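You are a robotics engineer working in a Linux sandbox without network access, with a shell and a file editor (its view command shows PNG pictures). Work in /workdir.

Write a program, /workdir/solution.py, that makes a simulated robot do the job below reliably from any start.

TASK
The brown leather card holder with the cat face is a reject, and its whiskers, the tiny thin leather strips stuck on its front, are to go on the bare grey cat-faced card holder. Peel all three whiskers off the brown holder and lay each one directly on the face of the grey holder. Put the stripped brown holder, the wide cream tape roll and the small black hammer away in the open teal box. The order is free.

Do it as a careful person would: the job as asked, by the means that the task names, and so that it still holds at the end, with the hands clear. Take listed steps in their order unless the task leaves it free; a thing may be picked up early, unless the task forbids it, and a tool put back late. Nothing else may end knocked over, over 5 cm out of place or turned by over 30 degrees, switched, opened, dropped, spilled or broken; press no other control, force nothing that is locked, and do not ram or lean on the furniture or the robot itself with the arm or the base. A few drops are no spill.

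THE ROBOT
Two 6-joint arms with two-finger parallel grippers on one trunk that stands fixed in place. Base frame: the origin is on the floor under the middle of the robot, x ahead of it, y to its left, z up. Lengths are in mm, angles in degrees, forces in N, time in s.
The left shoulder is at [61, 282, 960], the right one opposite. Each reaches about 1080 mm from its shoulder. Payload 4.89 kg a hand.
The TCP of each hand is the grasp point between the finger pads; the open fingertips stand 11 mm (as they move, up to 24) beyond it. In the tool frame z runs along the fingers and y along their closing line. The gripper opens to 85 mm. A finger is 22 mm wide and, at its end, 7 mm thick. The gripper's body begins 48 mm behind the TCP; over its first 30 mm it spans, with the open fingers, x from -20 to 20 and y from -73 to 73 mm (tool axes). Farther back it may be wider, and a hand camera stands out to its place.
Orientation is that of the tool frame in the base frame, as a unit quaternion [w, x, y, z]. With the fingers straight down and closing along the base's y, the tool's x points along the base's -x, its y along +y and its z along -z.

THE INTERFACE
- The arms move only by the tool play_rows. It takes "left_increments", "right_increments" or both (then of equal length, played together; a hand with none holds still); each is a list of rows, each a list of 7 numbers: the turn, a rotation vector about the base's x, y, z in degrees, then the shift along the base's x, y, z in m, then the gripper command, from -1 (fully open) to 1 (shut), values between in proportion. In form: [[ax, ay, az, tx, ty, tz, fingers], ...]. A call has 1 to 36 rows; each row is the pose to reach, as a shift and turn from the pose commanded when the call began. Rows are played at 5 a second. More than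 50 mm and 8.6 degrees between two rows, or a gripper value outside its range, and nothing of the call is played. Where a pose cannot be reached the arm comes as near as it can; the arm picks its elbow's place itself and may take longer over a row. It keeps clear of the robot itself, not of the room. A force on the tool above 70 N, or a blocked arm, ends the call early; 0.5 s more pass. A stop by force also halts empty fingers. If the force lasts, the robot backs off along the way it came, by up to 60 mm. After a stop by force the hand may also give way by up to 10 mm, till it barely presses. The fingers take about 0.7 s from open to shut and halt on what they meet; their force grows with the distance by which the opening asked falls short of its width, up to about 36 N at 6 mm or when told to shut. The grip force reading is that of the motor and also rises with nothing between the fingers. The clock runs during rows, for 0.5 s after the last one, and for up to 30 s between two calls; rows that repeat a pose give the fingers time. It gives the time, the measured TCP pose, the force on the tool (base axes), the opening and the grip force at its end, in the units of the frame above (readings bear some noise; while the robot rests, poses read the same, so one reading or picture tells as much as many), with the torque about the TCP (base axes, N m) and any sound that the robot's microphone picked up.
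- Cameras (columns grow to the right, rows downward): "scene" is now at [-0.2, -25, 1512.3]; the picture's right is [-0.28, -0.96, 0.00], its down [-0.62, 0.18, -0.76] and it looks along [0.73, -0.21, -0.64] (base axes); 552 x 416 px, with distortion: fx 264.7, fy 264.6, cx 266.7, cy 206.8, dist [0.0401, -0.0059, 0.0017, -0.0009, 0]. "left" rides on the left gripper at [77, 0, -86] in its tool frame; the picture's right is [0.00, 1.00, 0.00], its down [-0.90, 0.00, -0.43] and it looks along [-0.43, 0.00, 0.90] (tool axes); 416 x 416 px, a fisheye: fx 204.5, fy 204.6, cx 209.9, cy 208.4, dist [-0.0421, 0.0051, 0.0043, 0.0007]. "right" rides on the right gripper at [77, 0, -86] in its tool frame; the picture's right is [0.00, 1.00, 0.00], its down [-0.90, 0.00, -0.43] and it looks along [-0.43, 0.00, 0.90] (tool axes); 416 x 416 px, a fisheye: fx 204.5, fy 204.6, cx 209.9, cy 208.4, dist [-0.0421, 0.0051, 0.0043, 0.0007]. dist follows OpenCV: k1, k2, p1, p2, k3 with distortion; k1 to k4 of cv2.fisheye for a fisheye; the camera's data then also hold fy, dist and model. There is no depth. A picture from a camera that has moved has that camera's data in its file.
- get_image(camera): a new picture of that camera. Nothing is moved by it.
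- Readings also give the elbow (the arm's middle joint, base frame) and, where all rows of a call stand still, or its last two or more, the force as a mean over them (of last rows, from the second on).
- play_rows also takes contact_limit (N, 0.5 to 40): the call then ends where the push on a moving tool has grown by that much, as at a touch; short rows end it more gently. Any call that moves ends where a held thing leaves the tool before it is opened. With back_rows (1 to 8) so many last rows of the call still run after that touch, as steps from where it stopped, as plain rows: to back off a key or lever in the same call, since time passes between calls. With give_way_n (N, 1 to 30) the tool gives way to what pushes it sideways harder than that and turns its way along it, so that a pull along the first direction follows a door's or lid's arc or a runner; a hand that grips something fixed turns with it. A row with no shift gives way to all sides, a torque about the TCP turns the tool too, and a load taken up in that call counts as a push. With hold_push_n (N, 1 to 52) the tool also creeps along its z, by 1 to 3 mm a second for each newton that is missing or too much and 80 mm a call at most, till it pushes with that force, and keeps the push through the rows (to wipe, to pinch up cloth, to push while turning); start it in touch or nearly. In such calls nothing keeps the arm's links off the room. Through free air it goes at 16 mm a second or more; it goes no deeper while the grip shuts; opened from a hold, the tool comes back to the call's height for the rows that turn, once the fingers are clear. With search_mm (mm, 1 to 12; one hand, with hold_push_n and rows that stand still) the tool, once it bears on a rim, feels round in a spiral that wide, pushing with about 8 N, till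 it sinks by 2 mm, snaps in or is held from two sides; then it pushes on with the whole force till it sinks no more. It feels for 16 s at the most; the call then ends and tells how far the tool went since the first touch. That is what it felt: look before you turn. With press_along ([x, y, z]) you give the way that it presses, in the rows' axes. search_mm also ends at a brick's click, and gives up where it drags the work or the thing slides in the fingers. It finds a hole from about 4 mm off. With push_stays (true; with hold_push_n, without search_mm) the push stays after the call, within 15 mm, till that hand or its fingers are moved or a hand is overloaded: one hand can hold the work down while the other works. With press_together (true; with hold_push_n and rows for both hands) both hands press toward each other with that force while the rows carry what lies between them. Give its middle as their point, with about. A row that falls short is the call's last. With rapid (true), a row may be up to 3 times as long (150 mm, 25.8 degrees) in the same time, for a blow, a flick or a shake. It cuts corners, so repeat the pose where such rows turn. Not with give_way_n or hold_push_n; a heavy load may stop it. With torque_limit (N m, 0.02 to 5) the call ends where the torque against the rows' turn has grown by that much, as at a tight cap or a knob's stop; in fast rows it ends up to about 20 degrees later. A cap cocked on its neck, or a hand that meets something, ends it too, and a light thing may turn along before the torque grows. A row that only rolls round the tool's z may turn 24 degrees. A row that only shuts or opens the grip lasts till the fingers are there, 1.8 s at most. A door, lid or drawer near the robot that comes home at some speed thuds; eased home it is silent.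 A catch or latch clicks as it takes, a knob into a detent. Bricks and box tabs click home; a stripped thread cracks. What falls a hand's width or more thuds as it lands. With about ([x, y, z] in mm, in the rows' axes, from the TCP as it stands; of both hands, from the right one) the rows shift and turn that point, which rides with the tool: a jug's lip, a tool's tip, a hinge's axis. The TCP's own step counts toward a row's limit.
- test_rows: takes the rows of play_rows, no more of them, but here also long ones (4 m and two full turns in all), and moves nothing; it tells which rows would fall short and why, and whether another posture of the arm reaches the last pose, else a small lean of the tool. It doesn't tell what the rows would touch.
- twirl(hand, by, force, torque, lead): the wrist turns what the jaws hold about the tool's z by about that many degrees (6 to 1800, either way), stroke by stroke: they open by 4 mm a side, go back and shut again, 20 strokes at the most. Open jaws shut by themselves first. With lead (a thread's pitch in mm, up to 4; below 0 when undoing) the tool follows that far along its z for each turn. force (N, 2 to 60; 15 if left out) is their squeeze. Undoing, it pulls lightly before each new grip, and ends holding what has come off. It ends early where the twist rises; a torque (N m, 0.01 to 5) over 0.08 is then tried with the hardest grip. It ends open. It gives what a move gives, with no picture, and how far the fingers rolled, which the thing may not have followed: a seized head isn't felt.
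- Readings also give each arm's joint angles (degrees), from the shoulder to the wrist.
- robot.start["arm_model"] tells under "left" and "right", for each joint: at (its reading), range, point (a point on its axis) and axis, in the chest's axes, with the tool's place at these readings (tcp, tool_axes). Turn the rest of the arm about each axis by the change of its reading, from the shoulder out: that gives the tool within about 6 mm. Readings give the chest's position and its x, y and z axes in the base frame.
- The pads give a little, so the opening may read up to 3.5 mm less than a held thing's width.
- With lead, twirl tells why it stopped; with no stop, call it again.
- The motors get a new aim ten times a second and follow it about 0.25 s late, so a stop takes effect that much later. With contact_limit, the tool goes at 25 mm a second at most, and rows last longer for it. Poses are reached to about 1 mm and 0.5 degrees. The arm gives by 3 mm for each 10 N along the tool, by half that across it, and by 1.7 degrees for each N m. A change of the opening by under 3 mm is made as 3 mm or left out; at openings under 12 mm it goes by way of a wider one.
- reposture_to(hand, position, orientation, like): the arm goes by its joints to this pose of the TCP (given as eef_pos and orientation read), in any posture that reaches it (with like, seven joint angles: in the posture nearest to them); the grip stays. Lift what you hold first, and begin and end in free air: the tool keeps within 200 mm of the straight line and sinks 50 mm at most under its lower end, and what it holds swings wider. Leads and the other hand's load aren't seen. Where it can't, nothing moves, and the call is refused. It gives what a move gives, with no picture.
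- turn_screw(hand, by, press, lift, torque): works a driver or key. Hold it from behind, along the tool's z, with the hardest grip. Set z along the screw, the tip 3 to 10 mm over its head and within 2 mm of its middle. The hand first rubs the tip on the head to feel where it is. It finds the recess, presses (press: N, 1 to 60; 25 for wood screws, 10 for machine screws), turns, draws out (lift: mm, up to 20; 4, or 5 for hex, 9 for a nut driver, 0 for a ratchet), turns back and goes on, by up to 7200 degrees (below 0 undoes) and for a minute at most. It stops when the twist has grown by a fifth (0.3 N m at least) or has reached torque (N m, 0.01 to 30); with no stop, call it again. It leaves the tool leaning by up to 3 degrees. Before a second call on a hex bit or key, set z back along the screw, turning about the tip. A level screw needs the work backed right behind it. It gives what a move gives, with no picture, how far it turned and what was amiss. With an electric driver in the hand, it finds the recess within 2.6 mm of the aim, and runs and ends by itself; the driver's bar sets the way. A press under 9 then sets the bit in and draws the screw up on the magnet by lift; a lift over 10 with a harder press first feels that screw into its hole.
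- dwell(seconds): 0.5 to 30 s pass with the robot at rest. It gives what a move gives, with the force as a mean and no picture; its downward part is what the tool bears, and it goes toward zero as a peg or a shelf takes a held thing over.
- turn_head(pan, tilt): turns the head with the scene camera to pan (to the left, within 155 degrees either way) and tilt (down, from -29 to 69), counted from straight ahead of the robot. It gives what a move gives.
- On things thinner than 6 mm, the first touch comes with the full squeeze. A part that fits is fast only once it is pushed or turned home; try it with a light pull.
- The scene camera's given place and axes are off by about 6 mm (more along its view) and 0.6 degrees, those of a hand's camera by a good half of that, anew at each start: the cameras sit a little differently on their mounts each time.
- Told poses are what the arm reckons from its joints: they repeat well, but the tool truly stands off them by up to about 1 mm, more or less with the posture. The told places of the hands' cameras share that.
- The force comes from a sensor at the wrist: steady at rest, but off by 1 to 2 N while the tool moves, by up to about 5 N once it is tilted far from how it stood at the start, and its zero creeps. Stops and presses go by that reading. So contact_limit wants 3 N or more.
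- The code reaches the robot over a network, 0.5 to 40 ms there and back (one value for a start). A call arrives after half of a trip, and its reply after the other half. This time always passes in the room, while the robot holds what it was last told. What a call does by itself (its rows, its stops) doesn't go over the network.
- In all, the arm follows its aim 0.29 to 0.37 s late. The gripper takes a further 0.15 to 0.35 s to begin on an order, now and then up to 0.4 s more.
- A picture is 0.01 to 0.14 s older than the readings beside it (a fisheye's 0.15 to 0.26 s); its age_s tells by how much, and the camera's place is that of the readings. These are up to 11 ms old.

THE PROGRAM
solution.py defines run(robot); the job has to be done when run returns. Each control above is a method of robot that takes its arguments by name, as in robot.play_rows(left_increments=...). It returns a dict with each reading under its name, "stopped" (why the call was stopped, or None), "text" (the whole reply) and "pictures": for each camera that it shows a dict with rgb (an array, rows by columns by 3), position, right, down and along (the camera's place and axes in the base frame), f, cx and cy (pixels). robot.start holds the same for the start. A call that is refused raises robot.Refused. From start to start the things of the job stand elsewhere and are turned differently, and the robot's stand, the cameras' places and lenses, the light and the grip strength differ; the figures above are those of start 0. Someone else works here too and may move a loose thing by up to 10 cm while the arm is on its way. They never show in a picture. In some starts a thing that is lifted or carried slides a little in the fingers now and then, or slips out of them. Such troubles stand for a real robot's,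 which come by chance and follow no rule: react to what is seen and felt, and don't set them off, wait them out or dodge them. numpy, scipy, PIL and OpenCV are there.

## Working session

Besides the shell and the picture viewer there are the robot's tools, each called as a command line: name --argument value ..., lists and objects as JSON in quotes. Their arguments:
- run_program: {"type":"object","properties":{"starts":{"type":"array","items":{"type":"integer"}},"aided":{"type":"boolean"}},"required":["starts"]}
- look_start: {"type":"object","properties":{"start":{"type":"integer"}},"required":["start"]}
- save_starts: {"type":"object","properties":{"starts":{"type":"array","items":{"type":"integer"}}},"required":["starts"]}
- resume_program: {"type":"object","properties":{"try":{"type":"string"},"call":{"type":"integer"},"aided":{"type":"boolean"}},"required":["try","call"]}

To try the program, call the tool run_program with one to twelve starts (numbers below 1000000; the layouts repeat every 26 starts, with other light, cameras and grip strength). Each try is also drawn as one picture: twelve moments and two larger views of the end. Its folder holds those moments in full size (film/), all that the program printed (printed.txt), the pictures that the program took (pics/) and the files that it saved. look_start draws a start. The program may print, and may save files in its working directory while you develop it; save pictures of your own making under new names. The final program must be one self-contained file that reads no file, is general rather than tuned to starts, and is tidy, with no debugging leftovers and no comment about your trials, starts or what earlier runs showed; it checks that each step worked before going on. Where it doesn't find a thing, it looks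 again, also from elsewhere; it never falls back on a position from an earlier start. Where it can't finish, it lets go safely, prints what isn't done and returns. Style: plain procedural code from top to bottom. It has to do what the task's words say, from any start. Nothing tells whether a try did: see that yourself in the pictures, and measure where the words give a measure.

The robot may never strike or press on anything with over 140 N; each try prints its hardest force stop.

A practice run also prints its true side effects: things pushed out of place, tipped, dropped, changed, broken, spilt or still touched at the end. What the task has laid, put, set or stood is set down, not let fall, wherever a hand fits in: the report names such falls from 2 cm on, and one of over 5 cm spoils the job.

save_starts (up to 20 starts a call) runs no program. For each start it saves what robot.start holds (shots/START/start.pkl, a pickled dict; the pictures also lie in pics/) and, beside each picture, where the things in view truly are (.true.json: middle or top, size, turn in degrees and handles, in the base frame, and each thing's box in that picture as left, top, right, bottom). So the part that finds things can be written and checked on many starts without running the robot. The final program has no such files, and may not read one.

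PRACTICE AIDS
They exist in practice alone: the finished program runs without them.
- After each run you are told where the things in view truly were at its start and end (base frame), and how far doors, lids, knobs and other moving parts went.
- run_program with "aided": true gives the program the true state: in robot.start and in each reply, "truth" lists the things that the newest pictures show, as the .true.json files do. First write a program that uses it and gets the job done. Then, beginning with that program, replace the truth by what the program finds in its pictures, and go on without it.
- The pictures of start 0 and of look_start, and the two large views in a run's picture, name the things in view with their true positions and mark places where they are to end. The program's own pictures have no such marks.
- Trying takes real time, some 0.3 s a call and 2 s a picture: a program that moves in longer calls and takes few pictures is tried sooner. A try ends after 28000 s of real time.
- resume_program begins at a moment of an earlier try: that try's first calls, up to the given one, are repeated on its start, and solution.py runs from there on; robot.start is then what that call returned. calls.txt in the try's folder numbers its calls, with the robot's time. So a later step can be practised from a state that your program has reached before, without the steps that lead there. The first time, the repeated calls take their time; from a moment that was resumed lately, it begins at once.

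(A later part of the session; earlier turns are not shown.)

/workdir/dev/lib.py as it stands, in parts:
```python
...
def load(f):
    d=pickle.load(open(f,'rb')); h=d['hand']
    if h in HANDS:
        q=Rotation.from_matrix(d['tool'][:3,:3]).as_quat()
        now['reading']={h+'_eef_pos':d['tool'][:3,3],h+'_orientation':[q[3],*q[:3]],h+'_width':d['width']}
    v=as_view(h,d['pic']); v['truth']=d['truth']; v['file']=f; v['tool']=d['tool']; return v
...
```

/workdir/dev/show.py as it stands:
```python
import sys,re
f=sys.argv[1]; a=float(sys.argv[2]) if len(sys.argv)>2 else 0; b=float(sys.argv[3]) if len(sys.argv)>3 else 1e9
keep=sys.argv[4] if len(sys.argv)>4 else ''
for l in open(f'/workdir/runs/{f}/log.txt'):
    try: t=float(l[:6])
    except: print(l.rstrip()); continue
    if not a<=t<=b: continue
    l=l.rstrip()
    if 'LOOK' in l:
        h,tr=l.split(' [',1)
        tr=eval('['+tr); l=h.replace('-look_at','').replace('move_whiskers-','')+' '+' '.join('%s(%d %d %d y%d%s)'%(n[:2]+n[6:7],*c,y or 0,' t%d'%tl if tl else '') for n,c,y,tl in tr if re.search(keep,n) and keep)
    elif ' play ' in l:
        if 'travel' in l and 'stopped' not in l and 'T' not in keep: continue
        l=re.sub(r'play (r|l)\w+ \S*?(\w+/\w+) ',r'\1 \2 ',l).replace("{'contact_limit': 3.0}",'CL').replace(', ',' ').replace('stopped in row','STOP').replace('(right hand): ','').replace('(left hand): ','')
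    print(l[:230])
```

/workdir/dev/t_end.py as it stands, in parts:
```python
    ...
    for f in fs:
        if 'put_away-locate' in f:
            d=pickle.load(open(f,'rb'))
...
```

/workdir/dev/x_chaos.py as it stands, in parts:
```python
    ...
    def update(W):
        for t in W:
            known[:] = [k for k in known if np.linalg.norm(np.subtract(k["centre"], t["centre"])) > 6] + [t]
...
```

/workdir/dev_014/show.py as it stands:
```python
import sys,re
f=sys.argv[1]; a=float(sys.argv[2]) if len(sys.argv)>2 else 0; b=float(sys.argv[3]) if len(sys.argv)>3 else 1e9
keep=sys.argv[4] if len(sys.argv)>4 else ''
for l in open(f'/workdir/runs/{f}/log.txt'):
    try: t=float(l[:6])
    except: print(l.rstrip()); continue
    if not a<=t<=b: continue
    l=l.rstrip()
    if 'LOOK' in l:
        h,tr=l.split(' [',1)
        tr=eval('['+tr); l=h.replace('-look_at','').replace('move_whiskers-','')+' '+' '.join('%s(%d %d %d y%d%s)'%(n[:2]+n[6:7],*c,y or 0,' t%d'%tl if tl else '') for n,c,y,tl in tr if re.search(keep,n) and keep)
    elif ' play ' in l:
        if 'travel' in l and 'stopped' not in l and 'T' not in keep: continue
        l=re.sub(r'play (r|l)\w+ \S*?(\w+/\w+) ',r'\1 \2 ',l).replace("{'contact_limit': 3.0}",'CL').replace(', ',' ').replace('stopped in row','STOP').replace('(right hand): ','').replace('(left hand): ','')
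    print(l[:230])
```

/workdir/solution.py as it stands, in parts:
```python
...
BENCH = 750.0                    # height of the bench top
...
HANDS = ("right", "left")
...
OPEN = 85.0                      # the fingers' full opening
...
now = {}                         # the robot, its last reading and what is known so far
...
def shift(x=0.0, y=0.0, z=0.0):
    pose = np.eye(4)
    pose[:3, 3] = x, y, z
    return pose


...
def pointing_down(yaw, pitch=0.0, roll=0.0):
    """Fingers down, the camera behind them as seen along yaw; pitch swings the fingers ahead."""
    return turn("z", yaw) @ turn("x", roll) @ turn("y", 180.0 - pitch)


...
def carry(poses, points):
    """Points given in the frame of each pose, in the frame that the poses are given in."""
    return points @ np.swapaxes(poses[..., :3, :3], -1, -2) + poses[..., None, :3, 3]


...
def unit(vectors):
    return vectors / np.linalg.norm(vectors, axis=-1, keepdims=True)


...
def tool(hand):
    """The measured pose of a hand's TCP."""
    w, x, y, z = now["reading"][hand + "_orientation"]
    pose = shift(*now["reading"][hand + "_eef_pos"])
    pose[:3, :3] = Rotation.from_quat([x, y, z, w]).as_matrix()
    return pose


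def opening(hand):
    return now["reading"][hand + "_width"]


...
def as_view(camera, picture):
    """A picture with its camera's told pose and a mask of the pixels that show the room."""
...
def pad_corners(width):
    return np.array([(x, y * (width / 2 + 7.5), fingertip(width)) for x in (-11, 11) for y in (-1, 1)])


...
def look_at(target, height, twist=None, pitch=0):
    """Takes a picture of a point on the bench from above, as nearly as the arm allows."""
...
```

```bash
cd /workdir && ls runs/029_start41/*.pkl | cut -d/ -f3 | sed -n 20,75p | cut -c1-45 | paste -sd' ' | sed 's/put_away-//g; s/-look_at//g; s/.pkl//g'; python3 dev/show.py 029_start41 154 250 | cut -c1-200 | head -60
```

```text
10_move_whiskers-whiskers_on_brown 11_move_whiskers-whiskers_on_brown 12_move_whiskers-whiskers_on_brown 13_move_whiskers-take_whisker-look_past 14_move_whiskers-take_whisker-peel-peel 15_iskers-lay_whisker-stayed_put-stayed_put.p 16_s-whiskers_on_grey-locate-follow.p 17_move_whiskers-take_whisker-look_past 18_move_whiskers-take_whisker-peel-peel 19_iskers-lay_whisker-stayed_put-stayed_put.p 20_s-whiskers_on_grey-locate-follow.p 21_move_whiskers-take_whisker-look_past 22_move_whiskers-take_whisker-peel-peel 23_iskers-lay_whisker-stayed_put-stayed_put.p 24_s-whiskers_on_grey-locate-follow.p 25_locate-follow 26_take 27_follow 28_take 29_follow 30_follow 31_take 32_follow 33_follow 34_follow 35_take 36_follow 37_follow 38_locate-follow 39_locate-follow 40_locate 41_locate 42_locate 43_locate 44_locate-follow 45_locate 46_locate-follow 47_locate-follow 48_locate-follow 49_take 50_way-lower_into_box-stayed_put-stayed_put.p 51_locate-follow 52_locate-follow 53_take 54_follow 55_take 56_follow 57_take 58_follow 59_take 60_way-lower_into_box-stayed_put-stayed_put.p 61_lower_into_box-look_past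 62_way-lower_into_box-stayed_put-stayed_put.p 63_locate-follow 64_locate-follow 65_take
 154.3 LOOK 26_put_away-take 
 154.3   still brown holder (608.9 42.3 750.0 y-45) (608.6 42.9 750.0 y-45) 0.94 True
 157.1 r take/touch 10 {'contact_limit': 6.0} [631.4 8.4 784.3] goal [631.7 8.9 784.2] tilt 32 F [-0.4 -1.2 1.5] T [0.09 -0.13 -0.04] w 70.3
 159.8 r take/touch 11 CL [631.4 8.7 769.7] goal [631.7 8.9 764.2] tilt 32 F [-1.3 -1.1 2.1] T [0.1 -0.19 -0.06] w 70.3 STOP 11 the force on the tool change
 160.7 r put_away/take 1  [631.4 8.8 770.8] goal [631.4 8.7 771.3] tilt 32 F [-0.8 -0.9 1.1] T [0.09 -0.14 -0.06] w 70.3
 163.0 r take/set_fingers 6  [631.9 8.7 772.7] goal [631.4 8.7 771.3] tilt 32 F [-1.6 -1.2 5.5] T [0.19 -0.2 -0.04] w 58.8
 165.3 r lower_into_box/bring 13  [684.5 -4.4 907.8] goal [877.0 -52.7 954.6] tilt 10 F [-0.5 -0.6 0.7] T [0.06 -0.09 -0.01] w 0.0 STOP 7 the held thing left the tool;
 165.3 TROUBLE stopped in row 7 (right hand): the held thing left the tool; the commanded pose is now the measured one
 167.2 r recover/set_fingers 6  [684.4 -4.4 907.9] goal [684.5 -4.4 907.8] tilt 23 F [-0.5 -0.3 0.5] T [0.03 -0.08 -0.01] w 0.0
 169.5 r release/set_fingers 6  [684.4 -4.4 907.9] goal [684.5 -4.4 907.8] tilt 23 F [-0.5 -0.5 1.0] T [0.03 -0.1 -0.01] w 10.7
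 170.4 r recover/recover 1  [684.2 -4.6 919.5] goal [684.5 -4.4 920.0] tilt 23 F [-0.5 -0.7 0.9] T [0.07 -0.1 -0.04] w 10.7
 172.5 LOOK 27_put_away-follow 
 172.5   spot brown holder (618.7 37.5 750.0 y-46) 0.92
 176.8 LOOK 28_put_away-take 
 176.8   still brown holder (618.7 37.5 750.0 y-46) (619.1 37.4 750.0 y-46) 0.95 True
 179.5 r take/touch 10 {'contact_limit': 6.0} [641.3 3.3 784.3] goal [641.6 3.0 784.2] tilt 32 F [-0.5 -1.2 1.1] T [0.1 -0.14 -0.06] w 70.3
 182.2 r take/touch 11 CL [641.3 3.1 770.1] goal [641.6 3.0 764.2] tilt 32 F [-0.2 -1.1 1.8] T [0.1 -0.09 -0.04] w 70.3 STOP 11 the force on the tool change
 183.1 r put_away/take 1  [641.5 3.1 771.5] goal [641.3 3.1 771.7] tilt 32 F [-0.5 -0.9 1.1] T [0.06 -0.11 -0.04] w 70.3
 185.4 r take/set_fingers 6  [641.2 3.0 772.8] goal [641.3 3.1 771.7] tilt 32 F [-0.6 -0.7 3.5] T [0.07 -0.02 -0.03] w 58.8
 188.5 r lower_into_box/bring 13  [868.2 -50.9 952.5] goal [877.0 -52.7 954.6] tilt 10 F [-0.3 -0.3 0.5] T [0.05 -0.04 0.01] w 0.0 STOP 11 the held thing left the tool
 188.5 TROUBLE stopped in row 11 (right hand): the held thing left the tool; the commanded pose is now the measured one
 190.4 r recover/set_fingers 6  [868.3 -51.0 952.3] goal [868.2 -50.9 952.5] tilt 9 F [0.0 -0.1 0.8] T [0.04 0.02 0.0] w 0.0
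 192.8 r release/set_fingers 6  [868.3 -51.0 952.3] goal [868.2 -50.9 952.5] tilt 9 F [0.0 -0.7 0.4] T [0.11 0.01 0.02] w 10.7
 193.6 r recover/recover 1  [868.3 -51.0 952.3] goal [868.2 -50.9 952.5] tilt 9 F [-0.3 -0.4 0.2] T [0.07 -0.03 0.01] w 10.7
 196.2 LOOK 29_put_away-follow 
 196.2   spot brown holder (754.4 10.5 750.0 y130) 0.54
 196.2   spot brown holder (753.6 11.9 750.0 y-48) 0.57
 199.7 LOOK 30_put_away-follow 
 199.7   spot brown holder (749.0 13.9 750.0 y135) 0.76
 207.9 LOOK 31_put_away-take 
 207.9   spot brown holder (749.6 15.8 750.0 y-45) 0.78
 207.9   still brown holder (749.0 13.9 750.0 y135) (749.6 15.8 750.0 y-45) 0.55 False
 207.9 TROUBLE the brown holder was moved
 209.9 r recover/recover 4  [720.4 42.9 919.8] goal [720.4 42.4 920.0] tilt 40 F [0.1 0.3 -0.1] T [-0.01 0.04 -0.02] w 85.3
 212.5 LOOK 32_put_away-follow 
 212.5   spot brown holder (749.6 13.3 750.0 y134) 0.74
 212.5   spot brown holder (749.8 13.2 750.0 y134) 0.74
 223.5 LOOK 33_put_away-follow 
 223.5   spot brown holder (743.2 10.1 750.0 y136) 0.69
 223.5   spot brown holder (743.2 10.1 750.0 y136) 0.70
 229.3 LOOK 34_put_away-follow 
 229.3   spot brown holder (751.1 13.4 750.0 y-46) 0.79
 237.5 LOOK 35_put_away-take 
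 237.5   spot brown holder (749.3 16.1 750.0 y-45) 0.77
 237.5   still brown holder (751.1 13.4 750.0 y-46) (749.3 16.1 750.0 y-45) 0.59 True
 240.8 r take/touch 10 {'contact_limit': 6.0} [720.7 44.7 780.7] goal [720.6 44.5 780.7] tilt 40 F [0.2 0.4 0.6] T [0.03 0.07 0.01] w 85.3
 243.6 r take/touch 11 CL [720.6 44.7 764.8] goal [720.6 44.5 760.7] tilt 40 F [0.7 0.0 1.8] T [0.13 0.09 0.01] w 85.3 STOP 11 the force on the tool change
 244.5 r put_away/take 1  [720.7 44.7 767.3] goal [720.6 44.7 767.1] tilt 40 F [0.5 -0.2 0.3] T [0.08 0.09 0.0] w 85.3
 247.4 r take/set_fingers 6  [719.5 45.9 774.8] goal [720.6 44.7 767.1] tilt 40 F [-4.7 -1.0 14.9] T [-0.03 0.2 -0.03] w 12.4
 247.4 TROUBLE the brown holder is not between the fingers
 249.3 r recover/set_fingers 6  [719.5 45.9 774.8] goal [719.5 45.9 774.8] tilt 40 F [-5.0 -1.2 15.0] T [0.02 0.17 0.01] w 12.4
```

```bash
cd /workdir && python3 - <<'E'
import sys; sys.path.insert(0,'dev')
import pickle,glob,cv2,numpy as np
ims=[]
for n in (30,34,36,38,47,52,54,56,58):
    f=glob.glob(f'runs/029_start41/{n}_*.pkl')[0]; d=pickle.load(open(f,'rb'))
    im=np.ascontiguousarray(np.asarray(d['pic']['rgb'])[20:300,60:360,::-1]); im=cv2.resize(im,None,fx=1.6,fy=1.6,interpolation=cv2.INTER_CUBIC)
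    cv2.putText(im,str(n),(5,25),0,0.8,(0,255,255),2); ims.append(im)
cv2.imwrite('v.png',np.vstack([np.hstack(ims[i:i+3]) for i in (0,3,6)]))
E
```

```text
(no output)
```

View /workdir/v.png

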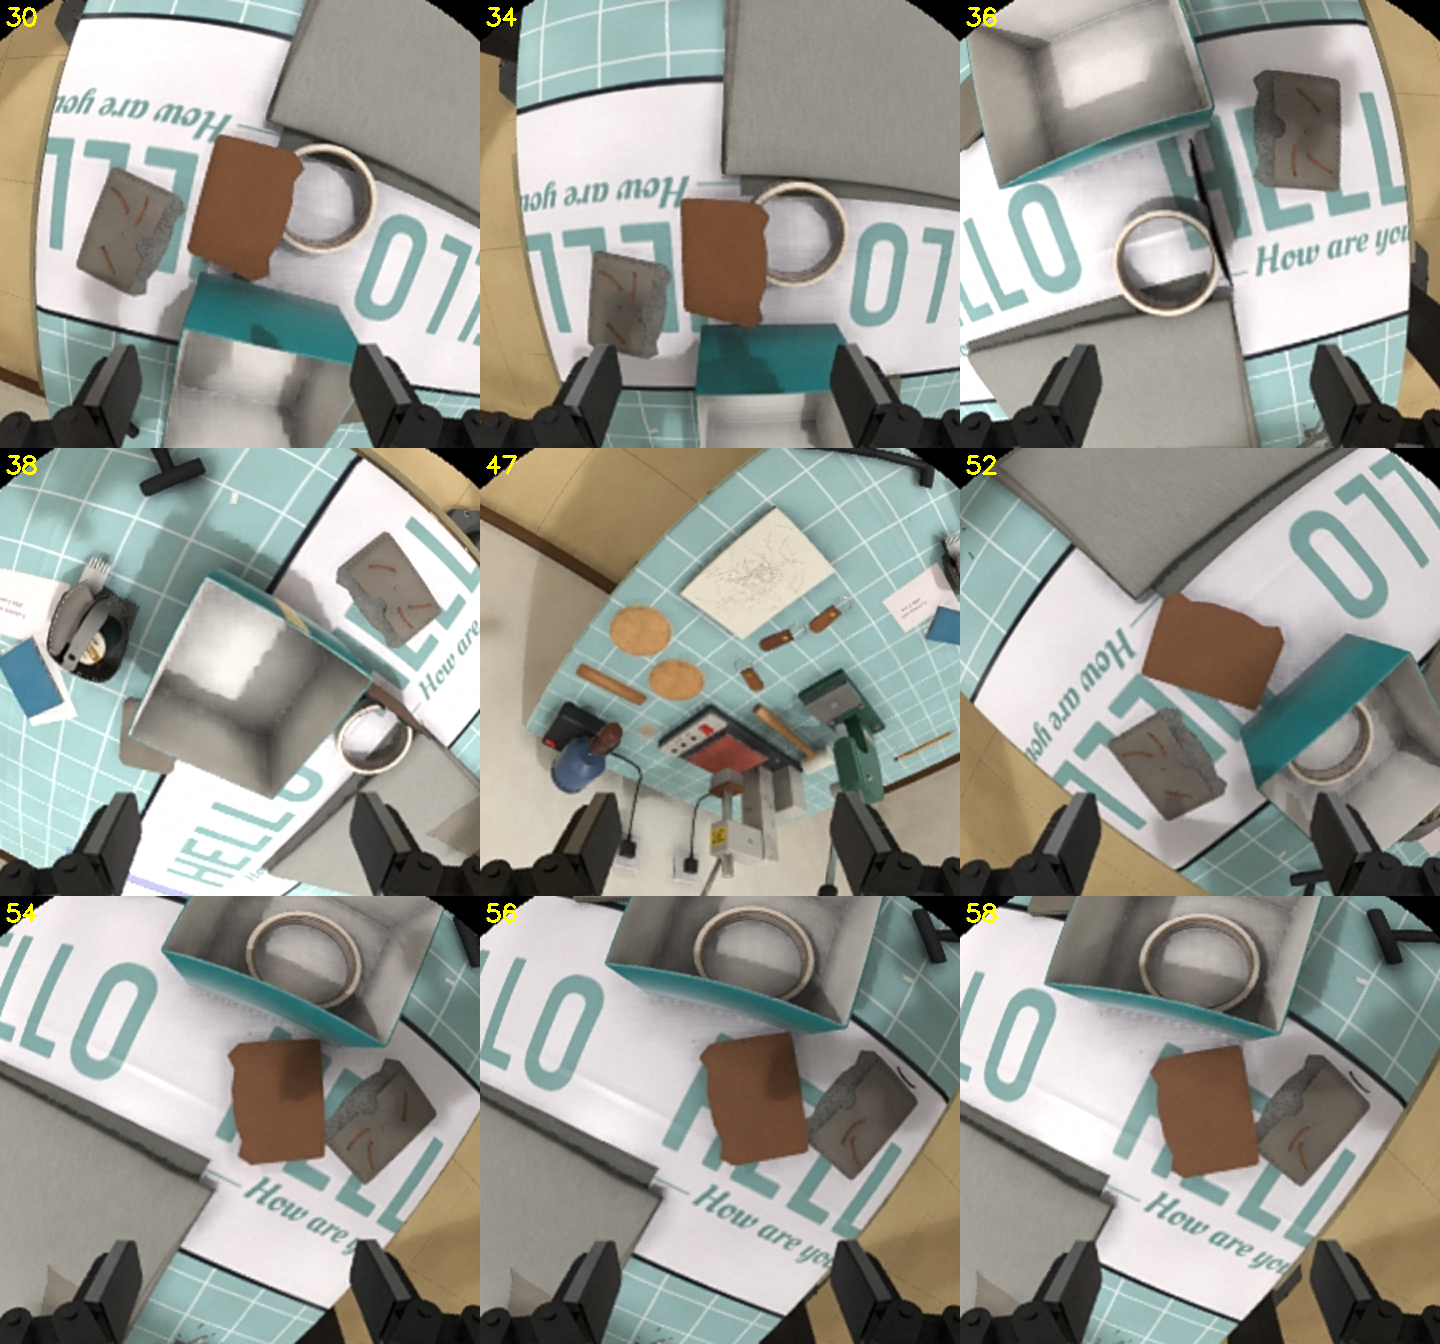

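```bash
cd /workdir && python3 dev/show.py 029_start41 345 442 | cut -c1-190 | grep -v "recover\|release" | head -50; sed -n 1,40p dev/x_slide.py | cut -c1-160; cat dev/slips.py | head -30
```

```text
 355.1 LOOK 53_put_away-take 
 355.1   spot brown holder (759.0 22.4 750.0 y-18) 0.94
 355.1   still brown holder (758.2 22.4 750.0 y-18) (759.0 22.4 750.0 y-18) 0.71 True
 358.4 r take/touch 10 {'contact_limit': 6.0} [719.9 35.3 781.1] goal [720.6 35.1 780.7] tilt 40 F [0.6 0.2 1.0] T [0.02 0.19 0.01] w 85.3
 361.0 r take/touch 11 CL [719.6 35.2 768.1] goal [720.6 35.1 760.7] tilt 40 F [0.1 0.2 2.0] T [0.03 0.12 0.0] w 85.3 STOP 10 the force on the tool change
 361.9 r put_away/take 1  [719.8 35.5 770.1] goal [719.6 35.2 770.4] tilt 40 F [0.1 0.6 0.6] T [-0.04 0.08 -0.05] w 85.3
 363.6 r take/set_fingers 6  [718.9 36.4 779.2] goal [719.6 35.2 770.4] tilt 40 F [0.7 4.0 10.6] T [-0.4 0.18 0.01] w 26.9 STOP 3 the held thing left the tool;
 363.6 TROUBLE the brown holder is not between the fingers
 373.7 LOOK 54_put_away-follow 
 373.7   spot brown holder (756.4 -6.9 750.0 y-10) 0.96
 377.9 LOOK 55_put_away-take 
 377.9   spot brown holder (756.6 -7.0 750.0 y-10) 0.95
 377.9   still brown holder (756.4 -6.9 750.0 y-10) (756.6 -7.0 750.0 y-10) 0.72 True
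 381.2 r take/touch 10 {'contact_limit': 6.0} [717.2 -0.5 781.7] goal [716.8 -0.1 780.7] tilt 40 F [0.5 0.4 1.3] T [-0.02 0.19 -0.02] w 84.8
 383.8 r take/touch 11 CL [717.2 -0.4 768.6] goal [716.8 -0.1 760.7] tilt 40 F [0.7 0.2 2.5] T [-0.1 0.18 -0.01] w 85.3 STOP 10 the force on the tool change
 384.7 r put_away/take 1  [717.0 -0.4 770.6] goal [717.2 -0.4 770.9] tilt 40 F [0.3 0.6 0.6] T [-0.07 0.1 -0.06] w 84.8
 386.6 r take/set_fingers 6  [715.5 2.9 779.2] goal [717.2 -0.4 770.9] tilt 40 F [-2.8 -2.5 7.2] T [-0.37 0.03 -0.16] w 13.7 STOP 3 the held thing left the tool;
 386.6 TROUBLE the brown holder is not between the fingers
 395.2 LOOK 56_put_away-follow 
 395.2   spot brown holder (757.5 -33.6 750.0 y-4) 0.95
 399.4 LOOK 57_put_away-take 
 399.4   spot brown holder (758.1 -33.5 750.0 y-4) 0.95
 399.4   still brown holder (757.5 -33.6 750.0 y-4) (758.1 -33.5 750.0 y-4) 0.71 True
 402.6 r take/touch 10 {'contact_limit': 6.0} [718.5 -31.9 778.7] goal [717.8 -30.5 780.7] tilt 40 F [-0.3 0.1 1.6] T [-0.01 0.14 0.02] w 85.3
 404.8 r take/touch 11 CL [718.7 -32.0 769.5] goal [717.8 -30.5 760.7] tilt 40 F [0.9 0.5 2.4] T [-0.09 0.24 -0.01] w 85.3 STOP 8 the force on the tool changed
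 405.7 r put_away/take 1  [718.8 -31.8 771.2] goal [718.7 -32.0 771.8] tilt 40 F [0.2 0.6 0.9] T [-0.07 0.13 -0.04] w 85.3
 408.2 r take/set_fingers 6  [718.7 -31.4 772.4] goal [718.7 -32.0 771.8] tilt 40 F [0.9 0.9 3.8] T [-0.17 0.12 -0.05] w 74.8
 410.2 r lower_into_box/bring 13  [732.3 -32.4 897.7] goal [784.7 -39.0 919.2] tilt 25 F [0.1 0.5 1.1] T [-0.06 0.12 -0.03] w 37.6 STOP 7 the held thing left the tool;
 410.2 TROUBLE stopped in row 7 (right hand): the held thing left the tool; the commanded pose is now the measured one
 417.4 LOOK 58_put_away-follow 
 417.4   spot brown holder (752.9 -35.2 750.0 y-4) 0.95
 421.5 LOOK 59_put_away-take 
 421.5   spot brown holder (753.3 -35.7 750.0 y-4) 0.94
 421.5   still brown holder (752.9 -35.2 750.0 y-4) (753.3 -35.7 750.0 y-4) 0.71 True
 424.9 r take/touch 10 {'contact_limit': 6.0} [713.0 -32.6 780.8] goal [713.0 -32.6 780.7] tilt 40 F [0.6 0.1 1.2] T [0.0 0.18 0.01] w 85.3
 427.4 r take/touch 11 CL [713.4 -32.6 768.7] goal [713.0 -32.6 760.7] tilt 40 F [0.9 0.3 2.8] T [-0.07 0.29 -0.01] w 85.3 STOP 10 the force on the tool change
 428.2 r put_away/take 1  [713.4 -32.8 770.5] goal [713.4 -32.6 771.0] tilt 40 F [0.6 0.2 0.8] T [-0.02 0.16 0.0] w 85.3
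 431.0 r take/set_fingers 6  [713.3 -32.4 771.9] goal [713.4 -32.6 771.0] tilt 40 F [0.8 0.1 3.8] T [-0.11 0.17 -0.02] w 74.8
 434.3 r lower_into_box/bring 13  [781.0 -39.3 919.0] goal [781.7 -39.4 919.2] tilt 25 F [0.1 0.6 0.7] T [-0.1 0.09 -0.04] w 74.8
 437.6 r lower_into_box/bring 13  [872.3 -48.2 955.2] goal [872.7 -48.4 955.8] tilt 6 F [-0.4 -0.3 0.1] T [0.04 -0.06 0.01] w 74.8
 437.6 LOOK 60_way-lower_into_box-stayed_put-stayed_put 
 437.6   glance box 0.36 0.20 d11.2 False
 439.2 LOOK 61_put_away-lower_into_box-look_past 
 439.2   spot box (891.0 -63.1 750.0 y59) 0.65
 439.2   still box (873.7 -47.4 750.0 y45) (891.0 -63.1 750.0 y59) 0.28 False
 441.0 r lower_into_box/bring 4  [888.1 -67.1 959.3] goal [888.8 -66.9 959.1] tilt 10 F [-0.2 0.3 0.7] T [-0.07 -0.01 0.0] w 74.8
 441.0 LOOK 62_way-lower_into_box-stayed_put-stayed_put 
 441.0   glance box 0.97 0.53 d1.4 True

_N = {"brown holder": "brown cat holder", "tape roll": "double-sided tape roll", "hammer": "small hammer"}
def true_of(name):
    r = now["robot"].get_image(camera=now["hand"])
    return next((t for t in r["truth"] if t["name"] == _N[name]), None)
def run(robot):
    now.clear()
    now.update(robot=robot, reading=robot.start, bench=shift(z=BENCH), mount={}, surveys={}, failed=[], stowed=[])
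    now.update(aim={hand: tool(hand) for hand in HANDS}, width=dict.fromkeys(HANDS, OPEN))
    now.update(origin=None, searches=0, stripped=False)
    now["views"] = [as_view(camera, picture) for camera, picture in robot.start["pictures"].items()]
    get_bearings(); hand = now["hand"]
    for name in ("tape roll", "hammer", "brown holder", "tape roll", "hammer", "brown holder"):
        out = name[:6]
        try:
            locate(name); ways, grasp, key = take(name); t0 = now["reading"]["time_s"]
            base = now["aim"][hand]; last = None
            for k in range(8):
                t = true_of(name)
                if t:
                    p = np.array(t["centre"]) - tool(hand)[:3, 3]
                    if last is None or np.abs(p - last).max() > 1.6: out += " %.0fs:(%.0f %.0f %.0f t%s y%.0f)" % (now["reading"]["time_s"] - t0, *p, t.get("til
                move(hand, shift(-10 * (k % 2 == 0), 10 * (k % 2 == 0), 70 * (k % 2 == 0)) @ base, step=12.0)
            touch(hand, raised(now["origin"], -2.0), step=3.0); release(hand, ways["free"]); go(hand, raised(base, 60))
        except Trouble as trouble:
            out += " LOST %.0fs z%.0f %s" % (now["reading"]["time_s"] - t0, tool(hand)[2, 3], str(trouble)[-75:-40]); release(hand, 60); go(hand, at_height(now[
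        print(out)
import sys,re,glob
for run in sys.argv[1:]:
  for d in sorted(glob.glob('/workdir/runs/'+run)):
    L=open(d+'/log.txt').read().splitlines(); picks=[]
    for i,l in enumerate(L):
        if 'set_fingers' in l and ('take/' in l or 'take_whisker/' in l):
            t0=float(l[:6]); z=eval(re.search(r'\[[^\]]*\]',l).group(0))[2]; w=re.search(r' w (\S+)',l).group(1); dur=t0-float(L[i-1][:6])
            s='%s@%.0f z%.1f w%s d%.1f'%('W' if 'whisker' in l else 'B',t0,z,w,dur)
            for m in L[i+1:]:
                if 'release/' in m or 'TROUBLE' in m: break
                if ' play ' in m and ('left the tool' in m or ' w 0.0' in m): s+=' **SLIP +%.1fs %s %s**'%(float(m[:6])-t0,m.split()[3].split('/')[-2:],re.findall(r'heard[^\]]*',m)); break
            picks.append(s)
    print(d[14:],' | '.join(picks[:9]))
```

```bash
cd /workdir && python3 - <<'E'
import sys; sys.path.insert(0,'dev')
import pickle,glob,cv2,numpy as np
ims=[]
for n in (53,55,57,59):
    f=glob.glob(f'runs/029_start41/{n}_*.pkl')[0]; d=pickle.load(open(f,'rb'))
    im=np.ascontiguousarray(np.asarray(d['pic']['rgb'])[60:340,60:360,::-1]); im=cv2.resize(im,None,fx=1.8,fy=1.8,interpolation=cv2.INTER_CUBIC)
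    cv2.putText(im,str(n),(5,25),0,0.8,(0,255,255),2); ims.append(im)
cv2.imwrite('v.png',np.vstack([np.hstack(ims[i:i+2]) for i in (0,2)]))
E
```

```text
(no output)
```

View /workdir/v.png

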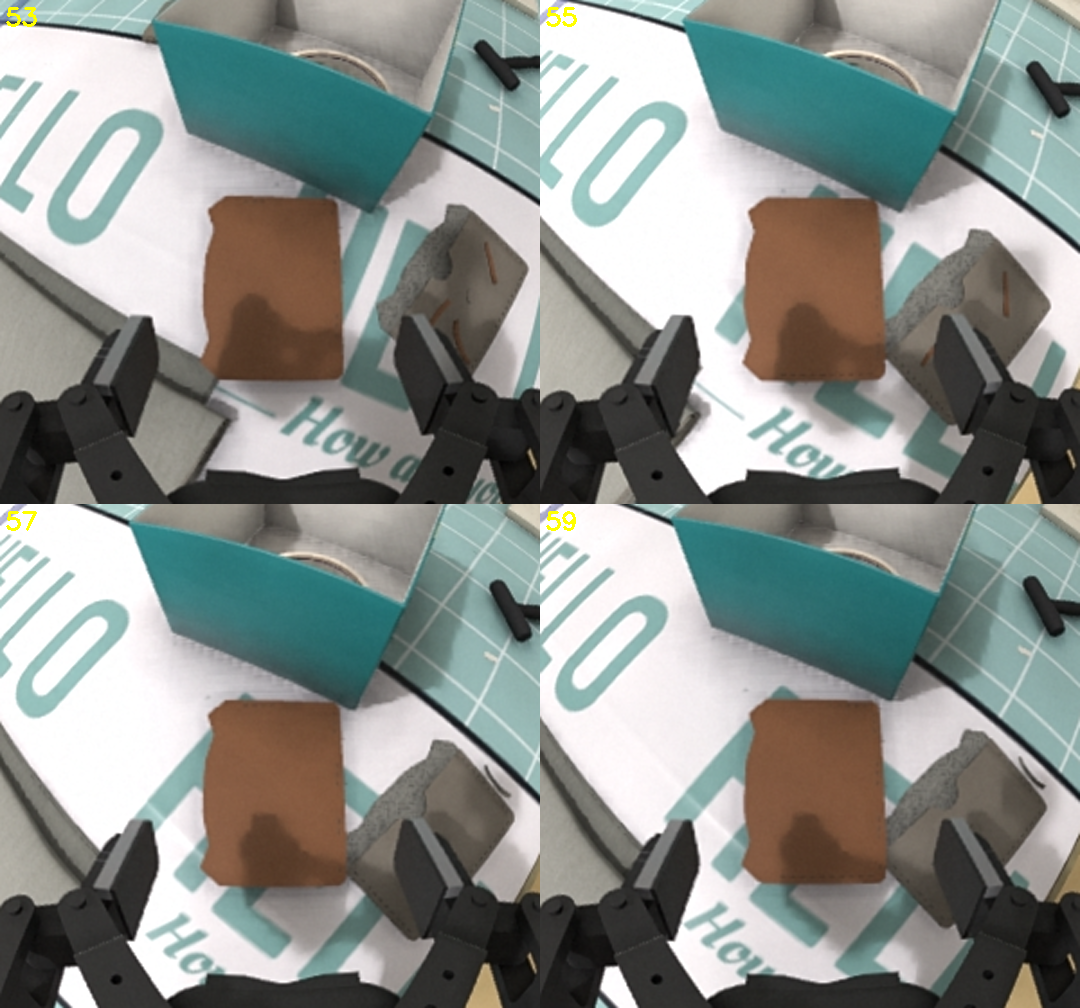

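```bash
cd /workdir && cat dev/x_chaos.py | cut -c1-220; cat dev/x_stress.py | cut -c1-200; cat dev/ed.py; ls runs | cut -d_ -f1 | sort | uniq -c | paste -sd' '
```

```text
def snap(tag):
    hand = now["hand"]; r = now["robot"].get_image(camera=hand); now["n"] = now.get("n", 0) + 1
    for t in r["truth"]:
        for k, n in (("brown holder", "brown cat holder"), ("grey holder", "cat card holder")):
            if t["name"] == n: now[k] = on_bench(*t["centre"][:2], t["yaw"])
    now["views"].append(as_view(hand, r["pictures"][hand]))
    if tag: pickle.dump({"pic": r["pictures"][hand], "truth": r.get("truth"), "hand": hand, "tool": tool(hand), "width": opening(hand), "now": {k: v for k, v in now.items() if k in SHAPES or k == "mount"}}, open("%02d_%s
    return [t for t in r["truth"] if "whisker" in t["name"]]
def run(robot):
    now.clear()
    now.update(robot=robot, reading=robot.start, bench=shift(z=BENCH), mount={}, surveys={}, failed=[], stowed=[])
    now.update(aim={hand: tool(hand) for hand in HANDS}, width=dict.fromkeys(HANDS, OPEN))
    now.update(origin=None, searches=0, stripped=False)
    now["views"] = [as_view(camera, picture) for camera, picture in robot.start["pictures"].items()]
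    get_bearings(); hand = now["hand"]
    rng = np.random.default_rng(int(now["box"][0, 3] * 100))
    known = []
    def update(W):
        for t in W:
            known[:] = [k for k in known if np.linalg.norm(np.subtract(k["centre"], t["centre"])) > 6] + [t]
    def as_pose(t): return shift(*t["centre"][:2], 0) @ turn("z", t["yaw"])
    target = now["brown holder"][:3, 3]
    for trial in range(9):
        try:
            if trial < 3: target = now["brown holder"][:3, 3]
            found = []
            for k in range(2):
                travel(hand, viewpoint(target, 150, rng.uniform(-60, 60), 0) if k == 0 else viewpoint(target, 70, rng.uniform(-60, 60), 10), OPEN, lowest=LOW + 40)
                if k == 1: break
                found = snap("top")
                if len(found) < 3: found = found + [t for t in snap(None) if t not in found]
                break
            B = np.linalg.inv(now["brown holder"])
            cands = sorted([t for t in found if t["centre"][2] > 745], key=lambda t: np.linalg.norm(np.array(t["centre"][:2]) - target[:2]))
            if trial < 3: cands = [t for t in cands if t["tilt"] < 5 and abs(carry(B, np.array([t["centre"]]))[0, 0]) < 40] or cands
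            if not cands: print("none seen"); target = (now["brown holder"][:3, 3] + now["grey holder"][:3, 3]) / 2; continue
            t = cands[0]; w = as_pose(t); w[2, 3] = FACE if relief(np.array([t["centre"]]))[0] > 0 else 0.0
            now["leancost"] = -6.0 if rng.random() < 0.5 else 3.0
            out = "%d B(%.0f %.0f y%.0f) t%d" % (trial, *carry(B, np.array([t["centre"]]))[0, :2], (t["yaw"] - yaw_of(now["brown holder"]) + 90) % 180 - 90, t["tilt"])
            grasp = None
            try:
                grasp = take_whisker("bench", [w], [as_pose(o) for o in found if o is not t])
            finally:
                out += " cost %.0f" % (now["cost"] - (now["leancost"] - 3.0) * (now["leancost"] < 0))
            out += " x%.0f tilt%.0f w%.1f" % ((grasp @ shift(0, 0, fingertip(NARROW)))[0, 3], tilt_of(grasp), opening(hand))
            base = now["aim"][hand]
            move(hand, raised(base, 20), shift(0, 40, 20) @ base, raised(base, 20), settle=10)
            out += " held w%.1f" % opening(hand)
            kind = rng.integers(4)
            place = [now["brown holder"] @ shift(rng.uniform(-12, 20), rng.uniform(-14, 12)), now["brown holder"] @ shift(rng.uniform(35, 110), rng.uniform(-30, 20)),
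                     now["grey holder"] @ shift(rng.uniform(-70, -10), rng.uniform(-30, 15)), now["brown holder"] @ shift(rng.uniform(-90, 70), rng.uniform(-70, -50))][kind]
            for _ in range(200):
                pose = pinch(*place[:2, 3], rng.uniform(-180, 180), 0, rng.choice([-1, 1]) * rng.uniform(20, 50), 3.0, BENCH + rng.uniform(20, 32))
                if reachable(hand, pose, 10) and room_outside(pose, NARROW) > 15 and carry(pose, hand_outline(NARROW))[:, 2].min() > BENCH + 19: break
            travel(hand, pose, lowest=LOW + 30); out += " w%.1f" % opening(hand)
            release(hand, 20.0); target = place[:3, 3]
            print(out)
            go(hand, raised(now["aim"][hand], 30))
            if kind == 0:
                whiskers_on_brown(int(rng.integers(360)))
            else:
                look_at(target + (30, 0, 0), 160.0, rng.uniform(-120, 120))
        except Trouble as trouble:
            print(out, "TROUBLE", str(trouble)[:50]); now["origin"] = None; set_fingers(hand, 13.0); go(hand, raised(now["aim"][hand], 60))

_bring, _left = bring, {"whisker": 3, "brown holder": 1, "hammer": 1}
def bring(hand, goal, lowest):
    name = now["load"]["name"]
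    if _left.get(name, 0) > 0:
        _left[name] -= 1
        back = at_height(now["aim"][hand], max(lowest - (0 if name == "whisker" else 40), now["aim"][hand][2, 3]))
        for k in range(9):
            _bring(hand, goal, lowest); _bring(hand, back, lowest)
    _bring(hand, goal, lowest)
def sub(f,a,b):
    f='/workdir/dev/'+f; s=open(f).read(); assert s.count(a)==1,(f,a,s.count(a)); open(f,'w').write(s.replace(a,b))
def between(f,a,b,new):
    f='/workdir/dev/'+f; s=open(f).read(); i=s.index(a); j=s.index(b,i) if b else len(s); open(f,'w').write(s[:i]+new+s[j:])
P1,P2A,P2B,P3,P4,D9='p1_head.py','p2a_cam.py','p2b_find.py','p3_plan.py','p4_job.py','d9_debug.py'
      1 003       1 004       1 005       1 006       2 007       1 008       3 009       3 010       1 011      12 012       4 013       6 014       6 015       3 016       6 017       4 018       6 019       3 020       6 021       1 022       1 023       1 024       6 025       6 026       6 027       6 028       6 029
```

```bash
cd /workdir && python3 - <<'E'
import glob,re,os
n=0;tot=0
for d in sorted(glob.glob('runs/0*')):
    if not os.path.exists(d+'/log.txt'): continue
    run=int(d[5:8])
    if run not in (21,25,27,29,14,15,16,17,18): continue
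    L=open(d+'/log.txt').read().splitlines(); out=[]; name=None
    for i,l in enumerate(L):
        m=re.search(r'still (brown holder|tape roll|hammer)',l)
        if m: name=m.group(1)
        if 'set_fingers' in l and ('take/' in l or 'take_whisker/' in l):
            t0=float(l[:6]); nm='W' if 'whisker' in l else name[:4]
            for m in L[i+1:]:
                if 'release/' in m or 'TROUBLE' in m: break
                if ' play ' in m and ('left the tool' in m or ' w 0.0' in m):
                    out.append('%s+%.1f(%s)'%(nm,float(m[:6])-t0,m.split()[3].split('/')[-1])); break
    tot+=1; n+=bool(out)
    if out: print(d[5:],' '.join(out))
print(n,tot)
E
```

```text
014_start11 W+7.7(travel) W+3.9(travel) W+3.9(set_fingers) W+3.9(set_fingers) W+8.3(set_fingers) brow+3.6(travel) hamm+1.9(take)
014_start12 W+7.4(travel) W+3.6(travel) tape+4.8(travel)
015_start1 W+4.0(set_fingers) W+22.7(set_fingers) W+4.1(set_fingers) W+18.9(set_fingers) W+3.9(set_fingers) W+28.0(travel) W+11.3(travel) W+7.4(travel) W+3.9(set_fingers) W+20.0(set_fingers) W+3.9(set_fingers)
015_start14 W+3.9(set_fingers) W+20.7(set_fingers) W+3.9(set_fingers) W+3.9(set_fingers) W+24.5(take_whisker) W+5.6(take_whisker) W+1.4(take_whisker) W+4.0(set_fingers) W+19.3(set_fingers) W+4.2(set_fingers)
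015_start2 W+3.9(set_fingers) W+4.0(set_fingers) W+18.4(set_fingers) W+4.0(set_fingers) W+25.1(set_fingers) W+20.9(set_fingers) W+3.9(set_fingers) W+21.0(set_fingers) W+3.9(set_fingers) W+20.9(set_fingers) W+4.1(set_fingers)
015_start5 W+5.2(take_whisker) W+1.2(take_whisker) W+3.9(set_fingers) W+21.5(set_fingers) W+3.8(set_fingers) W+21.1(set_fingers) W+3.7(set_fingers) W+26.6(set_fingers) W+8.2(set_fingers) W+19.1(set_fingers) W+3.9(set_fingers) W+4.0(set_fingers) W+20.8(set_fingers) W+4.2(set_fingers)
015_start6 W+4.1(set_fingers) W+17.7(set_fingers) W+3.7(set_fingers) W+20.1(set_fingers) W+3.9(set_fingers) W+20.3(set_fingers) W+4.0(set_fingers) W+22.9(set_fingers) W+3.9(set_fingers) W+22.8(set_fingers) W+3.9(set_fingers) W+22.8(set_fingers) W+4.1(set_fingers) W+21.5(set_fingers) W+3.9(set_fingers) W+19.3(set_fingers) W+3.9(set_fingers)
015_start9 W+4.1(set_fingers) W+18.5(set_fingers) W+3.9(set_fingers) W+19.2(set_fingers) W+3.9(set_fingers) W+4.0(set_fingers) W+18.9(set_fingers) W+4.2(set_fingers) W+18.1(set_fingers) W+3.8(set_fingers) W+17.8(set_fingers) W+3.8(set_fingers) W+21.4(set_fingers) W+3.9(set_fingers)
017_start11 brow+1.9(take) brow+5.6(travel)
017_start12 brow+6.3(travel)
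017_start16 W+5.2(travel)
018_start0 brow+6.0(6)
018_start11 brow+12.4(6)
018_start12 brow+3.6(6)
018_start16 brow+13.0(6) hamm+1.5(take) brow+1.6(take)
021_start25 W+1.9(bring)
025_start26 hamm+4.7(bring)
025_start30 brow+1.9(bring)
025_start31 hamm+2.3(bring) hamm+1.9(bring)
027_start36 brow+2.5(bring)
029_start39 hamm+5.9(travel)
029_start40 W+4.2(bring) brow+2.0(bring)
029_start41 brow+2.3(bring) brow+3.1(bring) brow+2.0(bring)
23 49
```

```bash
cd /workdir && python3 - <<'E'
import glob,re,os,sys
sys.path.insert(0,'dev')
from lib import *
for d in sorted(glob.glob('runs/02[789]*')):
    L=open(d+'/log.txt').read().splitlines(); name=None; out=[]
    for i,l in enumerate(L):
        m=re.search(r'still (brown holder|tape roll|hammer)',l)
        if m: name=m.group(1)
        if "take/touch" in l and "3.0}" in l and name=='brown holder':
            p=eval(re.findall(r'\[[^\]]*\]',l)[0]); g=eval(re.findall(r'\[[^\]]*\]',l)[1]); t=float(re.search(r'tilt (\d+)',l).group(1)); w=float(re.search(r' w (\S+)',l).group(1))
            wide=70 if w<78 else 85; pick=shift(z=g[2]+8)@pointing_down(0,t)
            o=carry(pick,pad_corners(wide))[:,2].min()
            out.append('%s t%d w%d %.1f'%(l.split()[2][0],t,wide,p[2]-(g[2]+8-(o-750))))
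    print(d[5:],out)
E
cat > dev/mk_resume.py <<'E'
"""usage: mk_resume.py RUN PKLNUMBER 'stowed list' < statements ; appends a run() that restores the state"""
import sys,glob,pickle,numpy as np
run,n,stowed=sys.argv[1],int(sys.argv[2]),sys.argv[3]
fs=sorted(glob.glob(f'/workdir/runs/{run}/*.pkl'),key=lambda f:int(f.split('/')[-1].split('_')[0]))
first=[pickle.load(open(f,'rb')) for f in fs[:3]]
d=pickle.load(open([f for f in fs if int(f.split('/')[-1].split('_')[0])==n][0],'rb'))
st={k:v.tolist() for k,v in d['now'].items() if k not in('mount','load')}
st['free place']=[x['now']['brown holder'] for x in first if 'brown holder' in x['now']][0].tolist()
st['box place']=[x for x in (pickle.load(open(f,'rb'))['now'].get('box') for f in fs[:14]) if x is not None][0].tolist()
sv=[f for f in fs if f.endswith('use-look_at.pkl') and int(f.split('/')[-1].split('_')[0])<=n]
body=''.join('    '+l for l in sys.stdin)
open('/workdir/solution.py','a').write(f'''
def _resume(robot):
    now.clear()
    now.update(robot=robot, reading=robot.dwell(seconds=0.5), bench=shift(z=BENCH), surveys={{}}, failed=[], stowed={stowed}, views=[])
    now.update(load=None, searches=0, stripped=True, undone={{}}, hand={d["hand"]!r})
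    now.update({{k: np.array(v) for k, v in {st!r}.items()}})
    now["mount"] = {{k: np.array(v) for k, v in { {k:v.tolist() for k,v in d['now']['mount'].items()}!r}.items()}}
    reading = now["reading"]
    for f in {sv!r}:
        d = pickle.load(open(f, "rb")); h = d["hand"]; q = Rotation.from_matrix(d["tool"][:3, :3]).as_quat()
        now["reading"] = {{h + "_eef_pos": d["tool"][:3, 3], h + "_orientation": [q[3], *q[:3]], h + "_width": d["width"]}}
        now["surveys"].setdefault(h, []).append(as_view(h, d["pic"])); now["views"].append(now["surveys"][h][-1])
    now["reading"] = reading
    near = now["free place"][:3, 3]; now["survey line"] = near, near + 240.0 * unit(now["box"][:3, 3] - near)
    now.update(aim={{hand: tool(hand) for hand in HANDS}}, width={{hand: min(opening(hand), OPEN) for hand in HANDS}})
{body}
_run = _resume
''')
E
grep -n "" runs/029_start41/calls.txt | awk '$2>=345 && $2<=356'; grep -n "" runs/028_start31/calls.txt | sed -n 144,156p; ls runs/028_start31/*.pkl | cut -d/ -f3 | grep -v whisk | cut -c1-30 | paste -sd' ' | cut -c1-900
```

```text
027_start32 ['r t32 w70 0.6']
027_start33 ['r t40 w70 1.1']
027_start34 ['r t40 w70 0.7']
027_start35 ['r t40 w70 0.4']
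027_start36 ['l t40 w70 0.8', 'l t32 w70 1.3']
027_start37 ['r t24 w70 0.6']
028_start11 ['r t24 w70 0.4']
028_start16 ['l t40 w70 0.7', 'l t40 w70 6.5', 'l t40 w85 -0.6']
028_start17 ['l t40 w70 0.7']
028_start30 ['r t32 w70 0.3', 'r t32 w70 0.5']
028_start31 ['r t24 w70 0.9']
028_start36 []
029_start38 ['l t40 w70 0.6']
029_start39 ['l t40 w70 0.5']
029_start40 ['r t40 w70 0.3', 'r t40 w70 0.4']
029_start41 ['r t32 w70 -0.1', 'r t32 w70 0.3', 'r t40 w85 -0.8', 'r t40 w85 2.5', 'r t40 w85 3.0', 'r t40 w85 3.9', 'r t40 w85 3.1']
029_start43 ['l t40 w70 0.8']
029_start44 ['l t40 w70 0.7']
170:170 350.4 s play_rows
171:171 355.1 s play_rows
172:172 355.1 s get_image
144:144 294.9 s play_rows
145:145 297.1 s play_rows
146:146 301.3 s play_rows
147:147 303.1 s play_rows
148:148 305.3 s play_rows
149:149 306.1 s play_rows
150:150 308.6 s play_rows
151:151 308.6 s get_image
152:152 312.1 s play_rows
153:153 312.1 s get_image
154:154 316.1 s play_rows
155:155 316.2 s get_image
156:156 318.8 s play_rows
01_get_bearings-locate-follow- 02_get_bearings-use-look_at.pk 03_get_bearings-use-look_at.pk 04_get_bearings-use-look_at.pk 05_get_bearings-locate-follow- 06_get_bearings-locate-follow- 100_put_away-locate-follow-loo 101_put_away-locate-look_at.pk 30_put_away-locate-follow-look 31_put_away-take.pkl 32_put_away-follow-look_at.pkl 33_put_away-follow-look_at.pkl 34_put_away-follow-look_at.pkl 35_put_away-locate-follow-look 36_put_away-locate-follow-look 37_put_away-locate-follow-look 38_put_away-locate-look_at.pkl 39_put_away-locate-look_at.pkl 40_put_away-locate-follow-look 41_put_away-locate-look_at.pkl 42_put_away-locate-look_at.pkl 43_put_away-locate-look_at.pkl 44_put_away-locate-look_at.pkl 45_put_away-locate-look_at.pkl 46_put_away-locate-look_at.pkl 47_put_away-locate-look_at.pkl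 48_put_away-locate-follow-look 49_put_away-take-use-look_at.p 50_put_away-take-use-look_at.p 51_put_away
```

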